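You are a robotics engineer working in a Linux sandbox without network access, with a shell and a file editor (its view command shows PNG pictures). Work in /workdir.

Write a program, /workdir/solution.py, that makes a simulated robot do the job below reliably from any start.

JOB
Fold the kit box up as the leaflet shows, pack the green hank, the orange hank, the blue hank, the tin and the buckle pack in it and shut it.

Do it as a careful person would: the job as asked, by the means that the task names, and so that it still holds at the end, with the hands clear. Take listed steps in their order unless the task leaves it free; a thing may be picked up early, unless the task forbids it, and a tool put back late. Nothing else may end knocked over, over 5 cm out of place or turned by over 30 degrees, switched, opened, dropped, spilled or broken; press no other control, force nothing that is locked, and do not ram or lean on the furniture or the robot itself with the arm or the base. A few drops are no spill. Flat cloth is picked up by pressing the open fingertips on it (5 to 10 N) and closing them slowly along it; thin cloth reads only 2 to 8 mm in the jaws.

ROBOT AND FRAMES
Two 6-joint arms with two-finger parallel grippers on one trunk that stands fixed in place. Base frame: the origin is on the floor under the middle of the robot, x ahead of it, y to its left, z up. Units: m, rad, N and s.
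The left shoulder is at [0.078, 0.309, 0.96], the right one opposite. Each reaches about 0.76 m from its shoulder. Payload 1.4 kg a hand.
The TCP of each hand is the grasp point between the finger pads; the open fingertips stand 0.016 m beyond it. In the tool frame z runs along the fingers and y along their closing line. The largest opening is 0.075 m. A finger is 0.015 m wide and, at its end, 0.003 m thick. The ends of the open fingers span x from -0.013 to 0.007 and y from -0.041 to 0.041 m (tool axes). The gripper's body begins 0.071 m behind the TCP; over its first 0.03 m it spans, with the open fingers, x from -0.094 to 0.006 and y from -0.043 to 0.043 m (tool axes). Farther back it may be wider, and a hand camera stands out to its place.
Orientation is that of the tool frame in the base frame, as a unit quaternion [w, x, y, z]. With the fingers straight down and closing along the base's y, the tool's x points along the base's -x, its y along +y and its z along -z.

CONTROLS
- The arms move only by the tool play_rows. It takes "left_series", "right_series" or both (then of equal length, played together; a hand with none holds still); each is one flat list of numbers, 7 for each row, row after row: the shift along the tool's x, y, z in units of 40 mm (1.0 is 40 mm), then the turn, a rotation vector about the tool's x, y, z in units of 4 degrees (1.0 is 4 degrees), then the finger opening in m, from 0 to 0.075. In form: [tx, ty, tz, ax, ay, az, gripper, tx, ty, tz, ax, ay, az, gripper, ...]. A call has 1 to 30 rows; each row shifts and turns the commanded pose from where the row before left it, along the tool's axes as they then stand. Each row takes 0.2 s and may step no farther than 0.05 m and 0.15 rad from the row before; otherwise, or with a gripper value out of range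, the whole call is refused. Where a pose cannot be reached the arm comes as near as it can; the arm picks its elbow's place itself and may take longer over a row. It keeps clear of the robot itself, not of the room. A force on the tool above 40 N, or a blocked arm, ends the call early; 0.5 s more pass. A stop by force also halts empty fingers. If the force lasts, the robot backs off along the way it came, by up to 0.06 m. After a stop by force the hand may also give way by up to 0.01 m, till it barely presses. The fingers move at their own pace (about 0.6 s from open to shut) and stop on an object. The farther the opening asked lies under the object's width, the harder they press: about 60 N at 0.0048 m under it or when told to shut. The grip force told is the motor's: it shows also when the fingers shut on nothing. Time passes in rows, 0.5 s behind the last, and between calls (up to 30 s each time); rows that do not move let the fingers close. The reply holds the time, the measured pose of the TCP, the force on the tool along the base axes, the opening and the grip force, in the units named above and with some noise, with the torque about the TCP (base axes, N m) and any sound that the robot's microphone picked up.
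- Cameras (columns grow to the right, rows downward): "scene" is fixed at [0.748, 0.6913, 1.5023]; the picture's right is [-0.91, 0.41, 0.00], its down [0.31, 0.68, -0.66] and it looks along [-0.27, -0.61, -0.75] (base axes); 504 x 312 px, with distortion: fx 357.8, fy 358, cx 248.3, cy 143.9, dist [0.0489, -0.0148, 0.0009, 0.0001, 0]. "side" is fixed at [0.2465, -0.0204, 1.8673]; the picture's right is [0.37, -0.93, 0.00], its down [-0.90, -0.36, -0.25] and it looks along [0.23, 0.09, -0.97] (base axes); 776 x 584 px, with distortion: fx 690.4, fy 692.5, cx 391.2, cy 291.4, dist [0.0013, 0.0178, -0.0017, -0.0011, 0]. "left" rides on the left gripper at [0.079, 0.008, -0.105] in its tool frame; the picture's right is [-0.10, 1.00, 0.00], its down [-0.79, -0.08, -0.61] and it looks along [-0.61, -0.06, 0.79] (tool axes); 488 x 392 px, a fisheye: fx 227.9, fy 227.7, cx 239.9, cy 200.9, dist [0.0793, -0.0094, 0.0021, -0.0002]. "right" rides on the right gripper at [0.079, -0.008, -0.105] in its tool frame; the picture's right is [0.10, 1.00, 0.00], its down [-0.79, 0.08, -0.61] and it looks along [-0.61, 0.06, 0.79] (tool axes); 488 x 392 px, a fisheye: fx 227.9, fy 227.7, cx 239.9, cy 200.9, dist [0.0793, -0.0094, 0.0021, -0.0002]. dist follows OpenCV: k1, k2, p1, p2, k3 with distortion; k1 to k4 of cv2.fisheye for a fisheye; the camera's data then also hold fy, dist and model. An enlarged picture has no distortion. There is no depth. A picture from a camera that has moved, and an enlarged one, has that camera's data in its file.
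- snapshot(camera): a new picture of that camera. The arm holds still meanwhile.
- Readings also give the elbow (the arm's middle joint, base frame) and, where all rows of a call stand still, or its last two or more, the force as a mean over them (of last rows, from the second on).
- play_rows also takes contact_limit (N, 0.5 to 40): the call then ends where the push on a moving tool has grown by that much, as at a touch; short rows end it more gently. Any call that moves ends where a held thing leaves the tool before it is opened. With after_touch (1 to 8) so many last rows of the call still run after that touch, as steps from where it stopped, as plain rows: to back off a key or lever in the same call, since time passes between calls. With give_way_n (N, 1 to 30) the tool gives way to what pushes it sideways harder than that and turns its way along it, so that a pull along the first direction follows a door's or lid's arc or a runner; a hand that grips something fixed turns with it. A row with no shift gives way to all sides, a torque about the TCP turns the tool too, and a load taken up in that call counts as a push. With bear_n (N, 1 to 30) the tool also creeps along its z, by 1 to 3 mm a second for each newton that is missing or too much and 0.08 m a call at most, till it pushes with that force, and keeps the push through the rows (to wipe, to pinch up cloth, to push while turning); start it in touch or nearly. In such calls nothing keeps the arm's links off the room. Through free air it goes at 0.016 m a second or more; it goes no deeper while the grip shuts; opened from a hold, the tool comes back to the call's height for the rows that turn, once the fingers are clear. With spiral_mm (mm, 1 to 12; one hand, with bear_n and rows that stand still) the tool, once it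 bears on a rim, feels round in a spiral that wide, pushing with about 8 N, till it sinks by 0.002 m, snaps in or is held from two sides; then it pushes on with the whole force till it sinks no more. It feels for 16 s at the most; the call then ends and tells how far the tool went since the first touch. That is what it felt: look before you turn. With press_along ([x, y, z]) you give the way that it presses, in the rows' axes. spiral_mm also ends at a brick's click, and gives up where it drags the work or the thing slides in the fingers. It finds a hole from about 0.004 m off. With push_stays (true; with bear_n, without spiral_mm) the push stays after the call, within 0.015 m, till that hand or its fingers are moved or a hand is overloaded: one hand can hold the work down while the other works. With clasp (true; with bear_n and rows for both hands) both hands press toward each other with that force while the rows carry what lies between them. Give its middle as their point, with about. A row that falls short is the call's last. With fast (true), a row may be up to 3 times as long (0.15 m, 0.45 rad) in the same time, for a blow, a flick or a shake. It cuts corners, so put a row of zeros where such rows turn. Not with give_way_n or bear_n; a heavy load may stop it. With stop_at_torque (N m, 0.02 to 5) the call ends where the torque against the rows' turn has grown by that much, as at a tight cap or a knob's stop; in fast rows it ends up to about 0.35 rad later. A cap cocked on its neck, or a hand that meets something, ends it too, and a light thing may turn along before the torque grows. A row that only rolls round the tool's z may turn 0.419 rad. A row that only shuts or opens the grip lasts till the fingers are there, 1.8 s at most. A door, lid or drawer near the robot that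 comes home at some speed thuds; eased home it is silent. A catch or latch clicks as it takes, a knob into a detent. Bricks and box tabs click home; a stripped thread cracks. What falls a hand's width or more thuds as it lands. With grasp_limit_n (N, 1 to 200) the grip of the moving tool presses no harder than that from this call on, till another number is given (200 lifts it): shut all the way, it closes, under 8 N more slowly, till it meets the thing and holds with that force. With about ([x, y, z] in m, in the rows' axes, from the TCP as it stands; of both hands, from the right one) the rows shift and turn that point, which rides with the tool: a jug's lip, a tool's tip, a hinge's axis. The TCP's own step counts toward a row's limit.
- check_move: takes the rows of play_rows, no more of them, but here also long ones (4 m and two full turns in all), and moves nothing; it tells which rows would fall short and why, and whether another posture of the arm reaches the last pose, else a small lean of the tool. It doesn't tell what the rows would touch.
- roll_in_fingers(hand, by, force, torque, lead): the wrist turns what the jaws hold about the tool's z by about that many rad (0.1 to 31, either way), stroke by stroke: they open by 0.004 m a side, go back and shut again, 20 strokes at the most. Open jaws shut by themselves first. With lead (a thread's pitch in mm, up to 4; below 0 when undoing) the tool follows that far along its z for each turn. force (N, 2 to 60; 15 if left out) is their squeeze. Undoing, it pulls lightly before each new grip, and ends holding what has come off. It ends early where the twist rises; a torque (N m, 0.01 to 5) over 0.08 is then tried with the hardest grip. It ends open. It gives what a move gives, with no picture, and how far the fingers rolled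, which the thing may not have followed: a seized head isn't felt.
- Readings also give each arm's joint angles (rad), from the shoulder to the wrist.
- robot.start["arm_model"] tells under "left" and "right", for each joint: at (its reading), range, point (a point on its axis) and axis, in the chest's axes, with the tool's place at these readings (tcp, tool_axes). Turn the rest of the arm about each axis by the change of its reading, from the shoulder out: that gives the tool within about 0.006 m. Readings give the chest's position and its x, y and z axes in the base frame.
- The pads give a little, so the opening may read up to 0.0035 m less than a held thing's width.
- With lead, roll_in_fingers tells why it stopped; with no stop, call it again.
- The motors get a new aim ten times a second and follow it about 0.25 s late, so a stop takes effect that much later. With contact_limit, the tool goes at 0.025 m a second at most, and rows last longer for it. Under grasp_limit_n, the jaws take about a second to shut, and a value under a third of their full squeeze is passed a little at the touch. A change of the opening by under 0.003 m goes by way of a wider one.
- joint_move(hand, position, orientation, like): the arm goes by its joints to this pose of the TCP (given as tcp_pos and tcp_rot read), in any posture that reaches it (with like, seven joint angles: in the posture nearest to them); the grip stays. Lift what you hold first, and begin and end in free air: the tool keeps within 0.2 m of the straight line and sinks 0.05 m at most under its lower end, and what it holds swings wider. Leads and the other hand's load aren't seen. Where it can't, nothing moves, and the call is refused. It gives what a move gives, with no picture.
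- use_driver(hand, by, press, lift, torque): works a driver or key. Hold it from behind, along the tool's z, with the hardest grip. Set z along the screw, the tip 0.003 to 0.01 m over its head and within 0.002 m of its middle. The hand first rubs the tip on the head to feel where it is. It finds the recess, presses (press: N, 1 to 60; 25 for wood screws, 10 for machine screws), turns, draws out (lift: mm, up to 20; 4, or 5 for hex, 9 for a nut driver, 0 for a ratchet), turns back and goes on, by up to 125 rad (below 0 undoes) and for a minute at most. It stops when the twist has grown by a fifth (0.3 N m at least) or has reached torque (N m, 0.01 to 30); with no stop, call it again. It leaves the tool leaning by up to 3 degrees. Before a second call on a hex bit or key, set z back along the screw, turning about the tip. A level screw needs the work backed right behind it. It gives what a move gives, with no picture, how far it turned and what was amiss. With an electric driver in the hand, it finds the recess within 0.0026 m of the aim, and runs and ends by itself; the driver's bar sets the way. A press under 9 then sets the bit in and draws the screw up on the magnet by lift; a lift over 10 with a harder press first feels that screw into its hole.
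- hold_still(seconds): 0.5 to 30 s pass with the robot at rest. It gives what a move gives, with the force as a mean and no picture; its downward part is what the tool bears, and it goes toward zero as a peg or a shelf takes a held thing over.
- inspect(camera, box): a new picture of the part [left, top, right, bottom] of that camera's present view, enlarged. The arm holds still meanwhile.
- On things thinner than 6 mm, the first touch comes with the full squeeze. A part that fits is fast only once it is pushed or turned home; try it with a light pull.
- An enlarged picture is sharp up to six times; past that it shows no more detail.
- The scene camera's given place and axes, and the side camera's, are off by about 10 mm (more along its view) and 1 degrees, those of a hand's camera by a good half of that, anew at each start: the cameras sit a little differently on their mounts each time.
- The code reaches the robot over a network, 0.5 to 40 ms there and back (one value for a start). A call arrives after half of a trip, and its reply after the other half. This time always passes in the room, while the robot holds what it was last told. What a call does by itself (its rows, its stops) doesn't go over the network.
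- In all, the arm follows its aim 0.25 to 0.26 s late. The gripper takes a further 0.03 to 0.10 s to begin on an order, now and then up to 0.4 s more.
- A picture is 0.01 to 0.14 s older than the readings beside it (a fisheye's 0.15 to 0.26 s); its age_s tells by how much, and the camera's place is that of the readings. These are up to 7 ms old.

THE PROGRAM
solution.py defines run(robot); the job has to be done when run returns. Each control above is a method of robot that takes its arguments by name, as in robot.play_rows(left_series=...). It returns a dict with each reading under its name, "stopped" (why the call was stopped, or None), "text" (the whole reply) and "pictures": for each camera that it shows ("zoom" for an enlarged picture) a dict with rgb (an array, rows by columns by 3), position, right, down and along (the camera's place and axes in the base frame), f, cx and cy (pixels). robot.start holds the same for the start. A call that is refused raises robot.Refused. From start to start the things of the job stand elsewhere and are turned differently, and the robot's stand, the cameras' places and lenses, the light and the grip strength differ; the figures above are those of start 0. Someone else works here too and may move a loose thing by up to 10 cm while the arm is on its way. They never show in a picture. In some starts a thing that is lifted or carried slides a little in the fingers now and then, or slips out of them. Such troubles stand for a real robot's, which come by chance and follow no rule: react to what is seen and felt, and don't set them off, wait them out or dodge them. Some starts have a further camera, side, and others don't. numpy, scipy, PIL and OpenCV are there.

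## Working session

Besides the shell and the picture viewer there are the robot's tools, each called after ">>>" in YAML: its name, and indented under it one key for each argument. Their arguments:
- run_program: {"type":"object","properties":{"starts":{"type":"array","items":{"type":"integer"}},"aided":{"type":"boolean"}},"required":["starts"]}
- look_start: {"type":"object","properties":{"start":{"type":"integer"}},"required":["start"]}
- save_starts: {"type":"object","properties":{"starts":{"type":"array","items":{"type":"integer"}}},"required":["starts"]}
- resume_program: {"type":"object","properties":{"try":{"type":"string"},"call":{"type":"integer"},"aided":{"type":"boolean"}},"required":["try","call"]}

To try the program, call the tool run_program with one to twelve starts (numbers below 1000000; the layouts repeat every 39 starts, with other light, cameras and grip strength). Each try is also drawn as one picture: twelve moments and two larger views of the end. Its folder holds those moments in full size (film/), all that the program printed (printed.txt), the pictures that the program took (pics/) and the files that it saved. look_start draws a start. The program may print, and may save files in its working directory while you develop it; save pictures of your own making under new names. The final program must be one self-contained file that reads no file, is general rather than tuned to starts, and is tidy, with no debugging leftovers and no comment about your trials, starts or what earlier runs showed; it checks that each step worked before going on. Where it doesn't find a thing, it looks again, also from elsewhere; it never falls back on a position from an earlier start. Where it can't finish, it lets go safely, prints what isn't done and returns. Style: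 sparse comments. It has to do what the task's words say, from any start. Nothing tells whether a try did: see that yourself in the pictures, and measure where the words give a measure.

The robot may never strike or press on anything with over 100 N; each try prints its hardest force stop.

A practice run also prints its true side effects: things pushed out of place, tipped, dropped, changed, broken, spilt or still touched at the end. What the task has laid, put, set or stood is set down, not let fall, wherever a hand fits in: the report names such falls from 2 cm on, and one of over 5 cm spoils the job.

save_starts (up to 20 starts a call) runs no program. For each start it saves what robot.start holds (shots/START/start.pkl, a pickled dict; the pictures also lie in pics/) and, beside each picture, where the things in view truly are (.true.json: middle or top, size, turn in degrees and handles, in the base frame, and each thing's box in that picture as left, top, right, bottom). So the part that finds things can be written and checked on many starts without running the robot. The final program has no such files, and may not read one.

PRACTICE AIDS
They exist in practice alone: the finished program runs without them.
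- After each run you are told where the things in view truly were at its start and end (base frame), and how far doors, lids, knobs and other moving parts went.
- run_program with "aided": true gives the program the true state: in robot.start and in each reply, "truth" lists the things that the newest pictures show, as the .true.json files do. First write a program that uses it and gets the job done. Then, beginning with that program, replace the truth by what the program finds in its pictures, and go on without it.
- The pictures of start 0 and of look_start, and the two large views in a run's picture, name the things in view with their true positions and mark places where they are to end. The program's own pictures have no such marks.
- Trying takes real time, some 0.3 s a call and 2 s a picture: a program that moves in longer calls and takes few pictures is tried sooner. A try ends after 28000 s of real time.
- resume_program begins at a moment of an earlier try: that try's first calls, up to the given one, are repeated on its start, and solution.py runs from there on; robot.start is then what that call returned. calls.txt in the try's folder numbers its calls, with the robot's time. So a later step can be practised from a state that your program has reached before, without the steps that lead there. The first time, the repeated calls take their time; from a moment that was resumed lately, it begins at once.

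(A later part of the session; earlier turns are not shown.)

```bash
cd /workdir; sed -n 1,400p src/f_fold.py
```

```text
# A way to do something: its cost, the hand, a function that gives its keys, and the stroke it belongs to.
Plan = namedtuple("Plan", "cost hand keys stroke", defaults=(None,))
# For each wall that lies flat at first: its height, and the middle and half length of its straight edge (mm).
WALLS = {"side": (53, 0, 55), "wing": (45, 227, 22), "flap": (45.4, 0, 55), "top": (58.5, 0, 22), "wall": (51.6, 0, 22)}
FRONT = ("front wall", "wall top", "inner wall")
LID = ("back wall", "lid", "flap", "left wing", "right wing")
SIDES, WINGS = ("left side", "right side"), ("left wing", "right wing")
EARS = [f"{side} {end} ear" for end in ("front", "back") for side in ("left", "right")]
HEEL = mm([-94, 0, -87])
PIN_FORCE, PIN_GRIP, HOLD_FORCE = 25, 15, 18
GRIP_FOLD, MOST_GAP = 132, 0.08


def fingertip(point, R, width=0.0, force=np.zeros(3), offset=np.zeros(3)):
    """The key that puts the middle of the fingertips, or the place that far beside it, at a point."""
    lever = R[:, 2] * TIP + offset
    return Key(point - lever, R, width, np.r_[force, np.cross(lever, force)])


def raised(key, height):
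    return Key(key.p + EZ * height, key.R, key.width)


def landing(key, force=2.0):
    """The last keys of a soft descent onto something firm."""
    free = [raised(key, height) for height in (0.016, 0.01, 0.005, 0)]
    return free + [free[-1]._replace(push=np.r_[0, 0, -force * share, 0, 0, 0]) for share in (0.5, 1)]


def backed(key, distance):
    return Key(key.p - key.R[:, 2] * distance, key.R, key.width)


def upright(yaw, lean=0, toward=EX):
    """A hand that points down, turned by yaw, its wrist leaning toward a direction."""
    return turn(np.cross(EZ, toward), lean) @ turn(EZ, yaw) @ DOWN


def abreast(point, R, edges, out):
    """Shifts the shut fingers' tip along a level direction until the hand just touches one of these edges."""
    spheres = hand_spheres(0.0)
    d = (point + (spheres[:, :3] - EZ * TIP) @ R.T)[:, None] - np.array(edges)
    half = (spheres[:, 3:] - 0.002) ** 2 - d[..., 2] ** 2
    return point + out * np.where(half > 0, np.sqrt(abs(half)) - d @ out, -0.01).max()


STANCES = [(lean, upright(yaw, lean, turn(EZ, way) @ EX)) for yaw in range(0, 360, 30)
           for lean, way in [(0, 0), *itertools.product((15, 30), range(0, 360, 90))]]


def crease_frame(world, name, along):
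    """A place on a flat panel's crease, the way out from it, and the height of the wall beyond."""
    (R, t), panel = world.frame(), PANELS[name]
    height, middle, half = mm(WALLS[name.split()[-1]])
    origin = panel.pivot * [1, 1, 0] + abs(panel.axis) * (middle + along * half)
    return R @ origin + t, R @ np.cross(EZ, panel.axis), height


class Stroke:
    """One finger pins the card behind a crease; the other grips the wall's edge and lifts it as the hand tilts.

    Once the wall stands steeply between the fingers, the edge slides on the pad and the closing grip folds it over.
    """

    def __init__(self, world, name, along, flip, lean, tilt):
        self.world, self.name, self.along, self.flip, self.lean, self.tilt = world, name, along, flip, lean, tilt
        self.height, angles = crease_frame(world, name, along)[2], world.angles()
        start = angles[name] + (angles["inner wall"] if name == "wall top" else 0)
        self.first = np.interp(start, (6, 16), (-2.5, 2))
        self.reach = self.height * np.cos(rad(start)) + CARD / 2 * np.sin(rad(start))
        self.rise = self.height * np.sin(rad(start)) - CARD / 2
        self.pin = 0.003 if name == "inner wall" else np.clip(OPEN - self.reach - 0.007, 0.009, 0.04)
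        self.open = min(OPEN, self.reach + self.pin + 0.012)
        self.shut = max(0.004, self.pin * np.sin(rad(GRIP_FOLD)) / np.sin(rad(GRIP_FOLD - tilt)))

    def stuck_angle(self, tilt):
        shift = self.pin * (np.sin(rad(tilt)) - np.sin(rad(self.first))) - self.reach * np.sin(rad(self.first))
        return tilt + deg(np.arcsin(min(1, (self.rise + CARD / 2 + shift) / self.height)))

    def slides(self, tilt):
        return self.stuck_angle(tilt) - tilt > 45

    def span(self, tilt):
        stuck = self.pin * np.cos(rad(tilt)) + self.height * np.cos(rad(self.stuck_angle(tilt) - tilt))
        return self.shut if self.slides(tilt) and tilt > 0.6 * self.tilt else stuck

    def key(self, tilt, span, width=None, up=0.0, back=0.0, force=PIN_FORCE, heel=0.0):
        crease, out, _ = crease_frame(self.world, self.name, self.along)
        closing = out * np.cos(rad(tilt)) + EZ * np.sin(rad(tilt))
        tool = turn(closing, self.lean) @ axes(out * np.sin(rad(tilt)) - EZ * np.cos(rad(tilt)), closing * self.flip)
        point = crease - out * self.pin + EZ * (CARD + up) - tool[:, 2] * back
        key = fingertip(point, tool, span if width is None else width, -EZ * force, -closing * span / 2)
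        share = heel * (self.rise < 0.005)
        return key._replace(push=key.push + np.r_[0, 0, 0, np.cross(closing * span * share, -EZ * force)])

    def keys(self):
        return [self.key(self.first, self.open, up=self.rise + 0.025, force=0), self.key(self.first, self.open),
                *(self.key(t, self.span(t)) for t in (self.tilt / 2, self.tilt)),
                self.key(self.tilt * 0.6, self.open, back=0.05, force=0)]


class Folder(Rig):
    def __init__(self, robot):
        super().__init__(robot)
        self.table, self.chosen, self.shunned = WORKTOP, [], []

    def look(self, hand, view=None):
        """Brings the box's model up to date with a new picture."""
        view = view or self.view(hand)
        matched = self.world.fit(view)
        self.seen(view, matched)
        if matched < 0.5 and self.world.overlap(view)[0] > 0.1:
            raise Lost("the box is not as expected")
        return view

    def check(self, hand):
        """A last look before a plan is carried out."""
        before = self.world.x[BOX:].copy()
        view = self.look(hand)
        if (abs(self.world.x[BOX:] - before) > [0.025, 0.025, 0.12] + [rad(17)] * len(CREASES)).any():
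            raise Moved("the box is not as it seemed")
        return view

    def measure(self, hand, name, low, high):
        """Looks for a crease's angle anywhere in this range, if need be again from higher up."""
        for again in (False, True):
            if again:
                self.move(hand, [raised(Key(*self.world.tool(hand, self.aim[hand])), 0.035)], rest=2)
            view = self.view(hand)
            self.world.fit(view)
            angle, lead = self.world.gauge(view, name, np.arange(low, high, 3))
            log("gauge", name, angle, round(lead))
            if lead > 10:
                if abs(angle - self.angle(name)) > 5:
                    self.world.expect(name, angle, 3)
                break
        self.look(hand, view)

    def angle(self, name):
        return self.world.angles()[name]

    def bent(self):
        """The angle between the front wall and the inner wall."""
        return self.angle("wall top") + self.angle("inner wall")

    def seen(self, view, matched):
        pass

    def trace(self, *_):
        pass

    def wait(self, seconds):
        self.note(self.robot.hold_still(seconds=seconds))

    @contextmanager
    def touching(self, hand):
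        """Work on the card, which may shift it; after a stop the hand eases its grip and draws back."""
        entry = self.aim[hand]
        try:
            yield
        except Stopped as why:
            log("stopped", why)
            self.trace("stop", None)
            self.shunned += self.chosen
            self.withdraw(hand, entry)
            self.free_hands()
            self.world.loosen(0.015, 5)
        self.world.loosen(0.004, 1.2)

    def free_hands(self):
        for hand in sorted(HANDS, key=lambda h: (h not in self.astray, self.push[h].any())):
            with suppress(Trouble):
                if hand in self.astray or self.push[hand].any():
                    self.withdraw(hand)

    def withdraw(self, hand, *on):
        q, width = self.q[hand], min(OPEN, self.opening(hand) + 0.02)
        chain = [q, *self.lifted(hand, q)[:2][-1:], *on]
        way = [q] * 4 + self.pace(hand, chain, 0.6) + chain[-1:] * 2
        self.play({hand: [(q, width, np.zeros(6)) for q in way]})
        if hand in self.astray:
            self.realign(hand)

    def at(self, x, y, z):
        """A point given in mm in the box's frame."""
        R, t = self.world.frame()
        return R @ mm([x, y, z]) + t

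    def borne(self, point):
        return point[0] > self.table[0, 0] + 0.012

    def blocks(self, *without):
        return self.obstacles() + slabs({n: p for n, p in self.world.places().items() if n not in without})

    def ranked(self, plans, blocks, beside=None):
        """The plans that keep clear of joint limits and obstacles, best first, each with its joint angles."""
        waiting = []
        for plan in sorted(plans, key=lambda plan: plan.cost):
            while waiting and waiting[0][0].cost <= plan.cost:
                yield waiting.pop(0)
            Q, margin = self.rate(plan.hand, plan.keys(), blocks, beside)
            if margin > 0:
                travel = abs(Q[0, 0] - self.aim[plan.hand]).max()
                failures = sum(hand == plan.hand and abs(q - Q[0, 0]).max() < 0.2 for hand, q in self.shunned)
                waiting.append((plan._replace(cost=plan.cost + 2 * (1 - margin) + 0.2 * travel + failures), Q))
                waiting.sort(key=lambda entry: entry[0].cost)
        yield from waiting

    def adopt(self, plan):
        """Notes how a plan starts, so that another is preferred if it fails."""
        self.chosen.append((plan.hand, self.solve(plan.hand, plan.keys()[0])))
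        return plan

    def choose(self, plans, blocks, what, beside=None):
        for plan, _ in self.ranked(plans, blocks, beside):
            return self.adopt(plan)
        raise OutOfReach(f"no way to reach {what}")

    def lift_edge(self, name):
        plans = []
        for along, flip, lean, tilt in itertools.product((0, -1, 1), (1, -1), (0, -20, 20), (48, 41, 34, 27, 20)):
            stroke = Stroke(self.world, name, along, flip, lean, tilt)
            wanted = 34 if name != "inner wall" and (stroke.rise < 0.005 or stroke.pin > 0.032) else 48
            cost = abs(tilt - wanted) / 12 + 0.2 * abs(along) + abs(lean) / 50
            crease, out, _ = crease_frame(self.world, name, along)
            if self.borne(crease - out * stroke.pin):
                plans += [Plan(cost, hand, stroke.keys, stroke) for hand in HANDS]
        _, hand, _, stroke = self.choose(plans, self.blocks(name), f"the {name}")
        self.go({hand: stroke.keys()[0], other(hand): self.parked(other(hand))})
        self.check(hand)
        first, slides = stroke.first, stroke.slides(stroke.tilt)
        angle = 0.54 * (120 if slides else stroke.stuck_angle(stroke.tilt)) - 4
        back = stroke.tilt if slides else next(t for t in np.arange(first, 50) if stroke.stuck_angle(t) > angle)
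        tilts = [*np.linspace(first, stroke.tilt, 5), *[stroke.tilt] * 9, *np.linspace(stroke.tilt, back, 5)[1:]]
        grip, wide = partial(stroke.key, first, stroke.span(first), 0.02, force=24), stroke.open
        with self.touching(hand):
            self.move(hand, [*landing(stroke.key(first, wide, force=0)), stroke.key(first, wide, force=24, heel=0.35),
                             grip(heel=0.35)], rest=4, grasp_limit_n=14)
            self.trace("gripped", hand, stroke)
            if self.opening(hand) > stroke.span(first) + 0.002:
                self.move(hand, [grip(heel=0.15)], rest=3)
                self.trace("eased", hand)
            keys = [stroke.key(t, stroke.span(t), stroke.shut, force=PIN_FORCE - 4 * (i > 13)) for i, t in enumerate(tilts)]
            keys += [stroke.key(back, wide, force=force) for force in (20, 18, 10, 0)]
            self.play({hand: self.steps(hand, keys)}, grasp_limit_n=PIN_GRIP, fast=True)
            self.move(hand, [stroke.key(back, wide, back=0.035, force=0), stroke.key(15, OPEN, up=0.07, force=0)],
                      0.2, 0.7, rest=2)
        if name == "wall top":
            self.world.expect(name, 0.3 * angle, 3)
            self.world.expect("inner wall", 0.7 * angle, 10)
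        else:
            self.world.expect(name, angle, 12)
        self.look(hand)
        self.trace("after", hand)

    def holds(self, spots):
        """Plans to press the card down at one of these spots (mm)."""
        def keys(spot, R):
            return [fingertip(self.at(*spot, 3), R, force=-EZ * HOLD_FORCE)]

        return [Plan(0.15 * i + lean / 60, hand, partial(keys, spot, R))
                for i, spot in enumerate(spots) if self.borne(self.at(*spot, 0))
                for lean, R in STANCES for hand in HANDS]

    def partners(self, plans):
        """The feasible plans with their spheres; the fingers above their tips have to be clear too."""
        blocks, found = self.blocks(), []
        for plan, Q in self.ranked(plans, blocks):
            centres, radii = self.arms[plan.hand].spheres(Q, 0.0)
            if gaps(blocks, centres[:1, -8:-4], radii[-8:-4])[0] > 0.006:
                found.append((plan, (centres, radii)))
        return found

    def partner(self, hand, Q, partners):
        """The cheapest partner that keeps clear of this hand's postures, with its cost."""
        spheres, best = self.arms[hand].spheres(Q, 0.05), (np.inf, None)
        for plan, theirs in partners:
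            if plan.hand != hand and plan.cost < best[0]:
                gap = sphere_gap(spheres, theirs)
                cost = plan.cost + max(0, 2 - gap / 0.015)
                if gap > 0.008 and cost < best[0]:
                    best = cost, plan
        return best

    def pair(self, plans, blocks, spots, what):
        """The best plan for which the other hand can hold the card down, and that hold."""
        holds, best = self.partners(self.holds(spots)), (np.inf, None, None)
        for plan, Q in itertools.islice(self.ranked(plans, blocks), 40):
            if plan.cost > best[0]:
                break
            cost, hold = self.partner(plan.hand, Q, holds)
            if plan.cost + cost < best[0]:
                best = plan.cost + cost, plan, hold
        if best[1] is None:
            raise OutOfReach(f"no way to reach {what} with both hands")
        return self.adopt(best[1]), self.adopt(best[2])

    def assisted(self, plans, blocks, spots, what):
        """Takes a hand to the start of the best plan, with the other one pressing the card down."""
        for holder in (h for h in HANDS if self.push[h].any()):
            tip = self.tip(holder)
            if min(norm(self.at(*spot, 3) - tip) for spot in spots) < 0.025:
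                beside = np.array([[self.aim[holder]], [self.sent(holder)]])
                for plan, _ in self.ranked([p for p in plans if p.hand != holder and p.cost < 1], blocks, beside):
                    self.go({plan.hand: self.adopt(plan).keys()[0]})
                    self.check(plan.hand)
                    return plan
            self.let_go(holder)
        plan, hold = self.pair(plans, blocks, spots, what)
        self.go({hold.hand: raised(hold.keys()[0], 0.07), plan.hand: plan.keys()[0]})
        self.check(hold.hand)
        pressed = hold.keys()[0]
        self.move(hold.hand, [*landing(pressed), pressed], 0.15)
        self.world.loosen(0.002, 0.5)
        self.check(plan.hand)
        return plan

    def overfold_keys(self, name, goal, along, R, straighten, extra=0):
        """The shut fingers push a half raised wall over, and follow it as it springs back."""
        crease, out, height = crease_frame(self.world, name, along)
        start, righting = self.angle(name), straighten * np.cross(EZ, R[:, 2])

        def key(angle, gap=0.0, radial=0.0, tangential=0.0):
            a, tool = rad(angle), expm(righting * np.clip((angle - 70) / 60, 0, 1)) @ R
            up, on = out * np.cos(a) + EZ * np.sin(a), EZ * np.cos(a) - out * np.sin(a)
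            lap = min(0.017, height * np.sin(rad(min(start, 90))) - 0.003)
            beside = height * up + tool[:, 2] * lap + out * (0.008 + gap)
            over = (height - lap + 0.002) * up - on * (0.004 + gap)
            share = np.clip((angle - 80) / 40, 0, 1)
            point = crease + EZ * CARD / 2 + beside * (1 - share) + over * share
            return fingertip(point, tool, 0.0, on * tangential - up * radial)

        first = key(start, 0.012)
        keys = [key(a, 0, np.interp(a, (15, 45, 90, 130, 160), (9, 5, 0, 0, 1)) + extra / 5,
                    np.interp(a, (15, 45, 120, 160), (2, 4, 5.5, 10)) + extra)
                for a in np.interp(range(8), (0, 3, 7), (start, max(start, 80), goal))]
        back = np.linspace(goal, max(0.56 * goal - 3, start) - 18, 4)
        last = key(back[3], 0.006)
        return [raised(first, 0.04), first, *keys, key(back[1]), key(back[2]), last, raised(last, 0.05)]

    def wall_angle(self, hand, name):
        """A wall's angle, as told by the fingertips that press on it; 0 if they are off it."""
        crease, out, height = crease_frame(self.world, name, 0)
        tip = self.tip(hand) - crease - EZ * CARD / 2
        return deg(np.arctan2(tip[2], tip @ out)) * (np.hypot(tip[2], tip @ out) < height + 0.005)

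    def overfold(self, name, goal, hold, firmly=False):
        """Gives the angle that was felt; firmly, the push grows until the goal is felt."""
        s, start, out = np.sign(PANELS[name].pivot[0]), self.angle(name), crease_frame(self.world, name, 0)[1]
        spots = [(-20 * s, 45), (-20 * s, -45), (-55 * s, 0), (0, 115)] if name in SIDES else \
            [(-20 * s, 160), (-55 * s, 200), (-20 * s, 250), (40, 160), (-40, 160)]
        plans = [Plan(lean / 25 + 0.2 * abs(along) + (1 - straighten) * 4, hand,
                      partial(self.overfold_keys, name, goal, along, R, straighten * (R[:, 2] @ out > -0.2)))
                 for hand in HANDS for lean, R in STANCES for along in (0, -1, 1) for straighten in (1, 0.5)]
        plan = self.assisted(plans, self.blocks(*riders(name)), spots, f"the {name}")
        hand, keys, felt = plan.hand, plan.keys(), 0
        log("overfold", name, goal, hand, round(plan.cost, 2), plan.keys.args[2], plan.keys.args[3][:, 2], plan.keys.args[4])
        with self.touching(hand):
            self.move(hand, keys[1:-4], 0.08, rest=1 if firmly else hold)
            if firmly:
                for extra in np.arange(1.5, 14, 1.5):
                    self.trace("push %.0f" % self.wall_angle(hand, name), hand)
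                    harder = plan.keys(extra)[-5]
                    if not 0 < self.wall_angle(hand, name) < goal - 2 or self.strains(hand, harder):
                        break
                    self.move(hand, [harder], rest=1)
                self.wait(hold / 5)
            felt = self.wall_angle(hand, name)
            self.trace("over %.0f" % felt, None)
            self.move(hand, keys[-4:], 0.1, rest=2)
        self.world.expect(name, max(0.58 * (felt or goal) - 3, start), 15 if not felt else 8 if felt > 1.2 * start else 3)
        for ear in riders(name)[1:] if firmly else ():
            self.world.expect(ear, -22, 15)
        self.look(hand)
        if not felt:
            self.measure(hand, name, 0, 115)
        self.trace("after", hand)
        return felt

    def strains(self, hand, key):
        """Whether the push of this key would bend the wrist more than the robot allows."""
        q = self.aim[hand]
        return abs(q + self.bending(hand, q, key.push) - self.q[hand])[3:].max() > rad(17)

    def let_go(self, hand):
        here = Key(*self.world.tool(hand, self.aim[hand]))
        self.move(hand, [here, raised(here, 0.07)], 0.2, rest=2)

    def twist_keys(self, name, flip, outward, sideways):
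        """One finger backs the side from within, next to the crease, while the other bends the ear in."""
        (R, t), angles, panel = self.world.frame(), self.world.angles(), PANELS[name]
        s, end = np.sign(panel.outline[0])
        tilt = R @ turn(EX, -end * outward) @ turn(EY, sideways) @ R.T

        def key(ear, gap):
            places = fold({panel.parent: min(angles[panel.parent], 83), name: ear}, R, t)
            (E, a), (F, b) = places[panel.parent], places[name]
            backing, bending = E @ mm([s * 143, end * 70, 3 + gap]) + a, F @ mm([s * 143, end * 121, -gap]) + b
```

```bash
cd /workdir; sed -n 400,770p src/f_fold.py
```

```text
            backing, bending = E @ mm([s * 143, end * 70, 3 + gap]) + a, F @ mm([s * 143, end * 121, -gap]) + b
            tool = axes(-tilt[:, 2], flip * (bending - backing))
            width = min(OPEN, abs(tool[:, 1] @ (bending - backing)))
            return fingertip((backing + bending) / 2, tool, width, offset=tool @ [-0.003, 0, -0.011])

        first, last = key(angles[name], 17 + abs(sideways) / 7), key(30, 15)
        return [backed(first, 0.045), first, *(key(ear, 8) for ear in (20, 45, 70)), last, backed(last, 0.04)]

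    def sweep_keys(self, name, flip, outward, sideways):
        """The inner finger sweeps an ear round; then the pair pinches it against the side."""
        (R, t), angles, panel = self.world.frame(), self.world.angles(), PANELS[name]
        s, end = np.sign(panel.outline[0])

        def key(ear, side, radius, width, share, force=0):
            E, shift = fold({panel.parent: side, name: ear}, R, t)[name]
            tool = R @ turn(EX, -end * outward * share) @ turn(EY, sideways) @ axes(-EZ, flip * s * EX)
            body = 8 * abs(np.sin(rad(ear))) + 7 * max(0, np.cos(rad(ear)))
            radius += 8 * max(0, np.cos(rad(ear))) * (flip * s * end > 0)
            point = E @ mm([s * 122, end * (78.3 + radius), -body]) + shift
            return fingertip(point, tool, width / 1000, E[:, 2] * force, -flip * tool[:, 1] * width / 2000)

        stand = np.clip(angles[panel.parent], 86, 95)
        sweep = [(50, stand + 4, 47, 62, 0.9, 2), (75, stand + 2, 47, 73, 0.7, 2.5), (100, 88, 46, 73, 0.45, 2),
                 (125, 86, 44, 59, 0.2, 1), (150, 86, 42, 36, 0), (178, 88, 42, 0, 0)]
        keys = [key(min(angles[name], 60) - 25, angles[panel.parent], 47, 44, 1), *(key(*row) for row in sweep)]
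        keys += [key(140, 89, 38, 29, 0), key(105, 89, 36, 40, 0), key(78, 88, 36, 44, 0)]
        return [raised(keys[0], 0.055), *keys, raised(keys[-1], 0.055)]

    def at_ear(self, name, keys, fussy):
        sign = 1 if "front" in name else -1
        spots = [(0, y) for y in ((165, 110, 60) if sign > 0 else (-110, -60) if self.angle("front wall") < 15 else (-22, 10))]
        plans = [Plan(abs(sideways) / 20 + fussy * (sideways / 20) ** 2 + abs(outward - 8 * fussy) / 40, hand,
                      partial(keys, name, flip, outward, sideways))
                 for hand in HANDS for flip in (1, -1) for outward in (0, 18, 35)
                 for sideways in (0, -10, 10, -20, 20, -28, 28)]
        plan, before = self.assisted(plans, self.blocks(name, PANELS[name].parent), spots, f"the {name}"), self.angle(name)
        self.measure(plan.hand, name, -90, 116)
        log(name, plan.hand, plan.keys.args[1:])
        if abs(self.angle(name) - before) > 20:
            raise Moved(f"the {name} stands otherwise")
        return plan.hand, plan.keys()

    def ear_left(self, hand, name, expected):
        side = PANELS[name].parent
        self.world.expect(name, expected, 10)
        self.world.unsettle(side, 4)
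        self.measure(hand, name, -90, 116)
        self.trace("ear left", hand)

    def twist_ear(self, name):
        hand, keys = self.at_ear(name, self.twist_keys, 0)
        with self.touching(hand):
            self.move(hand, keys[1:5], 0.1, 0.7, rest=2, grasp_limit_n=15)
            self.trace("twist", hand)
            self.move(hand, keys[5:], 0.15, 0.7, rest=2)
        self.ear_left(hand, name, 34)

    def sweep_ear(self, name):
        (hand, keys), pinched = self.at_ear(name, self.sweep_keys, 1.5), False
        with self.touching(hand):
            self.move(hand, keys[1:-4], 0.1, rest=22, grasp_limit_n=15)
            pinched = 0.004 < self.opening(hand) < 0.025
            self.trace("ear", hand)
            self.move(hand, keys[-4:], 0.12, rest=2)
        self.ear_left(hand, name, 97 if pinched else 50)

    def chain(self, x, front, top, inner, reach, depth=0):
        """A point on the inner wall (mm), with the front wall's three creases at these angles."""
        E, t = fold({"front wall": front, "wall top": top, "inner wall": inner}, *self.world.frame())["inner wall"]
        return E @ mm([x, -141.4 - reach, depth]) + t

    def across(self, point, slope, flip, lean, width, finger=0, force=(0, 0)):
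        """A key for a hand that points toward the lid and down by slope; finger 1 is the one nearer to the lid."""
        R, a = self.world.frame()[0], rad(slope)
        closing = R @ [0, np.sin(a), np.cos(a)]
        tool = turn(closing, lean) @ axes(R @ [0, np.cos(a), -np.sin(a)], closing * flip)
        return fingertip(point, tool, width / 1000, R @ [0, *force], closing * finger * width / 2000)

    def lift_keys(self, x, flip, lean, slope):
        """The hand pinches the inner wall and draws the front wall up by it."""
        def key(front, total, width, force=0):
            return self.across(self.chain(x, front, (total - front) / 4, (total - front) * 0.75, 30, 1.5),
                               total, flip, lean, width, 0, force * np.array([np.sin(rad(front)), np.cos(rad(front))]))

        first, last = key(0, slope, 56), key(42, 72, 50)
        keys = [key(front, slope + (95 - slope) * min(1, front / 50), 0, min(3, front / 10)) for front in range(0, 91, 15)]
        return [backed(first, 0.06), first, *keys, key(60, 85, 0), key(42, 72, 0), last, backed(last, 0.05)]

    def front_plans(self, keys, slopes, places):
        return [Plan(abs(lean) / 30 + j / 3 + i / 2, hand, partial(keys, x * flip, flip, lean, slope))
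                for hand in HANDS for flip in (1, -1) for lean in (0, -15, 15, -28, 28) for j, x in enumerate(places)
                for i, slope in enumerate(slopes)]

    def lift_front(self):
        spots = [(x, y) for y in (15, 30) for x in (0, -45, 45)]
        plans = self.front_plans(self.lift_keys, (52, 60), (0, -25, 25))
        plan = self.assisted(plans, self.blocks(*FRONT), spots, "the front wall")
        hand, keys = plan.hand, plan.keys()
        log("lift", hand, plan.keys.args)
        with self.touching(hand):
            self.move(hand, keys[1:3], 0.08, rest=4, grasp_limit_n=40)
            self.trace("pinched", None)
            self.move(hand, keys[3:9], 0.07, rest=5)
            self.trace("lift", None)
            self.move(hand, [*keys[9:-1], *keys[-2:]], 0.1, rest=2)
        for name, angle, spread in zip(FRONT, (42, 5, 22), (12, 3, 12)):
            self.world.expect(name, angle, spread)
        self.look(hand)
        self.trace("lifted", hand)

    def heel_key(self, x, flip, width, force=0, height=57):
        """The fingers straddle the front wall, and the hand's heel bears on its top."""
        B, R = self.world.frame()[0], self.across(np.zeros(3), 90, flip, 25 * flip, 0).R
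        heel = R @ HEEL
        return fingertip(self.at(x + 1000 * heel @ B[:, 0], -78, height), R, width / 1000, -EZ * force, heel)

    def seat_keys(self, x, flip, *_):
        above = self.heel_key(x, flip, 34, height=62)
        return [raised(above, 0.05), above, self.heel_key(x, flip, 0, 28)]

    def roll_keys(self, x, flip, lean, slope, rebend=False):
        """One finger rolls the inner wall over the ears while the other keeps the front wall upright.

        With rebend, the front wall leads: that moves the bend from the first crease of its top to the second.
        """
        first, bent = self.angle("front wall"), self.bent()

        def key(front, bend, slope, span, force=(0, 0), gap=0):
            point = self.chain(x, front, bend / 5, bend * 0.8, 33, -2 - gap)
            return self.across(point, slope, flip, lean, span / np.sin(rad(slope)), 1, force)

        def behind(front, reach, width, force, gap=0):
            E, t = fold({"front wall": front}, *self.world.frame())["front wall"]
            return self.across(E @ mm([x, -81.5 - reach, -gap]) + t, slope, flip, lean, width, -1, (force, 0))

        if rebend:
            keys = [behind(first, 42, 64, 0, 14), behind(62, 42, 64, 2), behind(78, 38, 60, 5), behind(90, 34, 52, 8)]
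        else:
            keys = [key(first, bent, slope, 36, gap=18), key(60, min(bent + 20, 85), slope, 44, (2, 0)),
                    key(82, np.clip(bent + 30, 68, 90), slope, 46, (3, -2)), key(87, 88, slope, 46, (3.5, -3.5))]
        keys += [key(90, 94, 60, 37, (8, -4)), key(90, 130, 68, 33, (8, -6)), key(90, 155, 78, 23, (6, -8))]
        pinch = self.across(self.at(x, -78, 24), 88, flip, lean, 0, 0, (0, -3))
        return [backed(keys[0], 0.04), *keys, pinch, *self.seat_keys(x, flip)]

    def press_tabs(self, hand, x, flip):
        """Presses the pinched wall down till its tabs enter; as the fingers open, the whole push drives them home."""
        heel = partial(self.heel_key, x, flip)
        q = self.solve(hand, heel(0))
        force = min(28, MOST_GAP / norm(self.arms[hand].jacobian(q)[2][:3] @ self.bending(hand, q, heel(0, 1).push)))
        for grip in (13, 18, 10, 25):
            self.move(hand, [heel(0, 2, 60)], 0.06, 0.3, rest=3, grasp_limit_n=grip)
            self.move(hand, [heel(0, force)], rest=5)
            self.trace("press %.0f" % force, hand)
            self.move(hand, [heel(18, force)], rest=8)
            self.trace("open", hand)
            if self.clicked:
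                break
        self.move(hand, [heel(18)])

    def roll_front(self, rebend):
        """Rolls the front wall in, or if it stands already, presses its tabs home."""
        standing = self.angle("front wall") > 80
        spots = [(x, y) for y in (25, 45, 65) for x in (0, -45, 45)]
        plans = self.front_plans(self.seat_keys if standing else partial(self.roll_keys, rebend=rebend), (55, 65), (-55, -42, -66))
        plan = self.assisted(plans, self.blocks(*FRONT, *SIDES, *EARS), spots, "the front wall")
        hand, keys = plan.hand, plan.keys()
        log("roll", hand, plan.keys.args, round(plan.cost, 2))
        pinched = standing
        with self.touching(hand):
            if standing:
                self.move(hand, keys[1:2], 0.08)
            else:
                self.move(hand, keys[1:7], 0.06, rest=1, grasp_limit_n=200)
                self.trace("roll", hand)
            if not standing and self.opening(hand) < 0.045:
                if self.pose(hand)[0][2] > keys[6].p[2] + 0.009:
                    self.move(hand, [keys[6]._replace(push=keys[6].push * 1.8)], rest=3)
                    self.trace("harder", hand)
                self.move(hand, keys[7:9], 0.06, rest=5)
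                self.trace("pinch", hand)
                pinched = 0.005 < self.opening(hand) < 0.012 and self.pose(hand)[0][2] < keys[8].p[2] + 0.015
            if pinched:
                self.press_tabs(hand, *plan.keys.args[:2])
            back = keys[1::-1] if standing else keys[-2:-4:-1] if self.clicked else keys[5::-1]
            self.move(hand, [raised(key, 0.004) for key in back], 0.1, rest=2)
        shut = {name: (89, 1.5) for name in (*FRONT, *SIDES, *EARS[:2])}
        sprung = dict(zip(FRONT, ((48, 10), (30 if pinched else 8, 8), (65, 12))))
        self.go({hand: self.overlook(hand, -110, 140)})
        self.decide(hand, [shut] if self.clicked else [shut, sprung] if pinched else [sprung])
        self.trace("rolled", hand)

    def overlook(self, hand, y, height):
        """The key from which a hand's camera looks down on the box at this place along it (mm)."""
        tilts = [turn(EY, -pitch) for pitch in (0, 8, 16, 24)]
        keys = [Key(self.at(0, y, 0) + E @ mm([12, 0, height]), E @ DOWN, OPEN) for E in tilts]
        return next((key for key in keys if self.rate(hand, [key], self.furniture)[1] > 0.2), keys[-1])

    def decide(self, hand, outcomes):
        """Takes on the outcome, given as creases' angles and spreads, that a new picture bears out best."""
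        world, view, results = self.world, self.view(hand), []
        start = world.x, world.P
        for outcome in outcomes:
            world.x, world.P = start[0].copy(), start[1].copy()
            for name, (angle, spread) in outcome.items():
                world.expect(name, angle, spread)
            results.append((world.fit(view) + np.dot(world.overlap(view), (-3, 2)), world.x, world.P))
        log("decide", [round(r[0], 2) for r in results])
        _, world.x, world.P = max(results, key=lambda result: result[0])
        self.look(hand, view)

    def lid_point(self, x, back, lid, y, depth=0, panel="lid", **angles):
        E, t = fold({**self.world.angles(), "back wall": back, "lid": lid, **angles}, *self.world.frame())[panel]
        return E @ mm([x, y, depth]) + t

    def raise_keys(self, s, flip, lean):
        """The hand pinches a wing and draws the lid up by it, keeping it taut."""
        R, wing = self.world.frame()[0], "left wing" if s < 0 else "right wing"

        def key(back, width, pull=0.0):
            tool = R @ turn(EX, lean + back / 3) @ axes(-EZ, flip * EX)
            return fingertip(self.lid_point(s * 113, back, 0, 228, 1.5, wing), tool, width,
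                             R @ turn(EX, back) @ [0, pull, pull / 2])

        first, last = key(self.world.angles()["back wall"], 0.045), key(35, 0.04)
        keys = [key(back, 0.0, pull) for back, pull in ((20, 4), (40, 4), (55, 4), (70, 3), (50, 0), (35, 0))]
        return [backed(first, 0.05), first, first._replace(width=0.0), *keys, last, backed(last, 0.05)]

    def raise_lid(self):
        plans = [Plan(abs(lean + 10) / 30, hand, partial(self.raise_keys, s, flip, lean))
                 for hand in HANDS for s in (-1, 1) for flip in (1, -1) for lean in (5, -10, -25)]
        spots = [(0, -22), (-45, -22), (45, -22), (0, 10)]
        plan = self.assisted(plans, self.blocks(*LID), spots, "the lid")
        hand, keys = plan.hand, plan.keys()
        log("raise", hand, plan.keys.args)
        with self.touching(hand):
            self.move(hand, keys[1:3], rest=4, grasp_limit_n=40)
            self.move(hand, keys[3:7], 0.12, rest=10)
            self.trace("up", None)
            self.move(hand, keys[7:], 0.15, rest=2)
        self.world.expect("back wall", 25, 10)
        self.world.expect("lid", 0, 5)
        self.look(hand)

    def lid_key(self, x, R, total, force=2.0, pull=0.0):
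        """The shut fingers on the lid, with the back wall upright."""
        point = self.lid_point(x, 90, total - 90, np.interp(total, (110, 150), (240, 199)))
        return fingertip(point, R, 0.0, self.world.frame()[0] @ turn(EX, total) @ [0, pull, force])

    def push_keys(self, x, R):
        """The shut fingers push the lid over from behind; a lid that is bent already, close to its crease."""
        angles, B = self.world.angles(), self.world.frame()[0]
        start = angles["back wall"] + angles["lid"]
        reach, shift, end, push = (155, 50, 96 + angles["lid"], 4) if angles["lid"] > 20 else (240, 80, 110, 2.5)

        def key(total, bend=25, gap=0.0, force=push):
            back = min(total - angles["lid"], 90)
            edge, tip = (self.lid_point(x, back, total - back, y, 0, "flap", flap=angles["flap"] + bend) for y in (288, 333))
            beside = abreast(edge + R[:, 2] * min(0.04, edge[2] - TABLE - 0.015), R, [edge, tip], B[:, 1])
            share = np.clip((total - shift) / 30, 0, 1)
            point = beside * (1 - share) + self.lid_point(x, back, total - back, reach) * share + B[:, 1] * gap
            return fingertip(point, R, 0.0, B @ turn(EX, max(total, 60)) @ EZ * force)

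        first = key(start, 0, 0.018, 0)
        keys = [backed(first, 0.09), first, *map(key, np.linspace(start, end, 8))]
        return keys + [self.lid_key(x, R, max(total, end)) for total in (124, 138, 154, 180)]

    def tuck_keys(self, x, R, back=90, total=154, flap=58):
        """The shut fingers hold the tray by its front wall; then they fold the flap in and draw it down."""
        B = self.world.frame()[0]

        def on_flap(angle, force=0, gap=0):
            point = self.lid_point(x, back, total - back, 323, -2 - gap, "flap", flap=angle)
            return fingertip(point, R, 0.0, B @ turn(EX, total + angle) @ EZ * force)

        def at(y, z, force=(0, 0)):
            return fingertip(self.at(x, y, z), R, 0.0, B @ [0, *force])

        keys = [at(-80, 57, (4, -18)), at(-81, 62), at(-140, 105)]
        keys += [on_flap(flap, 0, 15), on_flap(flap), on_flap(80, 2.5), on_flap(102, 5)]
        return keys + [at(-66, 63, (5.5, 0)), at(-70, 63, (1, 0)), at(-95, 70), keys[2]]

    def lid_plans(self):
        """One hand's way to hold the tray and tuck the flap, and the other's to push the lid over."""
        B, blocks, found = self.world.frame()[0], self.blocks(*LID), []
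        tucks = [Plan(abs(lean - 33) / 30 + abs(x) / 100 + abs(way) / 80 + abs(np.sin(rad(yaw))), hand,
                      partial(self.tuck_keys, x, B @ upright(yaw, lean, turn(EZ, way) @ -EY)))
                 for hand in HANDS for x in (0, -30, 30) for lean in (25, 33, 42) for way in (0, -30, 30)
                 for yaw in (0, -30, 30, 150, 180, 210)]
        for tuck, Q in itertools.islice(self.ranked(tucks, blocks), 12):
            hand, x = other(tuck.hand), tuck.keys.args[0]
            pushes = [Plan(2 * norm(B.T @ R[:, 2] - [0, -0.4, -0.9]) + abs(R[:, 1] @ B[:, 0]) + abs(shift) / 50,
                           hand, partial(self.push_keys, x + shift, R)) for _, R in STANCES for shift in (0, -25, 25)]
            for push, _ in itertools.islice(self.ranked(pushes, blocks, Q[:, [0] * 12 + [6, 7]]), 1):
                found.append((tuck, push))
            if len(found) == 2:
                break
        if not found:
            raise OutOfReach("no way to reach the lid with both hands")
        return min(found, key=lambda plans: sum(plan.cost for plan in plans))

    def hold_ridge(self, plan):
        """Presses on the top of the front wall; where the fingers slip off it, they try a little farther over."""
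        hand, (B, t), shift = plan.hand, self.world.frame(), 0.0
        for _ in range(4):
            pressed = plan.keys()[0]
            pressed = pressed._replace(p=pressed.p + B[:, 1] * shift)
            self.move(hand, [raised(pressed, 0.008)], 0.15, rest=1)
            self.settle(hand)
            self.move(hand, [*landing(pressed)[2:], pressed], rest=2)
            self.trace("hold", None)
            _, y, z = B.T @ (self.tip(hand) - t)
            if z > 0.0485:
                return
            shift -= np.sign(y + 0.079) * 0.0035
            self.let_go(hand)
        raise Trouble("the fingers find no hold on the front wall")

    def lid_angle(self, hand):
        """The lid's slope, as told by the fingers that rest on it."""
        _, y, z = self.world.frame()[0].T @ (self.tip(hand) - self.at(0, 81.5, 54.5))
        return deg(np.arctan2(z, y)) % 360

    def tuck_flap(self, tuck, push, back):
        """Folds the flap behind the front wall and presses the lid down; tells whether it went all the way."""
        front, rear, on_lid = tuck.hand, push.hand, partial(self.lid_key, *push.keys.args)

        def both(ours, theirs, speed):
            rows = self.line(front, ours, speed)
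            self.play({front: rows, rear: self.line(rear, [theirs], norm(theirs.p - self.pose(rear)[0]) / (0.2 * len(rows)))})

        self.move(rear, [on_lid(153)], 0.06, rest=2)
        self.trace("lower %.0f" % self.lid_angle(rear), None)
        for name, angle, spread in (("back wall", back, 4), ("lid", self.lid_angle(rear) - back, 4)):
            self.world.expect(name, angle, spread)
        self.world.unsettle("flap", 6)
        self.look(front)
        keys = tuck.keys(back, np.clip(self.lid_angle(rear), 148, 162), np.clip(self.angle("flap"), 35, 70))
        self.move(front, keys[3:5], 0.08)
        self.trace("touch", None)
        both(keys[5:7], on_lid(154, 3, 3), 0.03)
        self.trace("in", None)
        both(keys[7:8], on_lid(166, 5.5, 4), 0.02)
        self.trace("down", None)
        both(keys[8:9] * 4, on_lid(175, 7, 2), 0.01)
        self.trace("tucked %.0f" % self.lid_angle(rear), None)
        self.move(front, keys[9:])
        self.move(rear, [on_lid(181, 10)], 0.04, rest=4)
        self.trace("pressed %.1f" % self.lid_angle(rear), None)
        return self.lid_angle(rear) > 181

    def shut_lid(self):
        tuck, push = self.lid_plans()
        front, rear = self.adopt(tuck).hand, self.adopt(push).hand
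        log("lid", front, round(tuck.cost, 2), tuck.keys.args[0], round(push.cost, 2), push.keys.args[0])
        self.go({front: raised(tuck.keys()[0], 0.06), rear: push.keys()[0]})
        self.check(rear)
        self.check(front)
        with self.touching(rear):
            self.hold_ridge(tuck)
            self.move(rear, push.keys()[1:-2], 0.1)
            self.trace("pushed", None)
            self.move(front, tuck.keys()[1:3], 0.15)
            any(self.tuck_flap(tuck, push, back) for back in (90, 85, 85))
            self.wait(3)
            self.let_go(rear)
        self.go({rear: self.parked(rear), front: tuck.keys()[2]})
        shut = {**{name: (89, 2) for name in LID}, "lid": (88, 6)}
        ajar = [{"back wall": (back, 12), "lid": (lid, 15), "flap": (60, 8)} for back, lid in ((50, 45), (80, 65))]
        self.decide(front, [shut, *ajar])
        self.trace("done", None)
```

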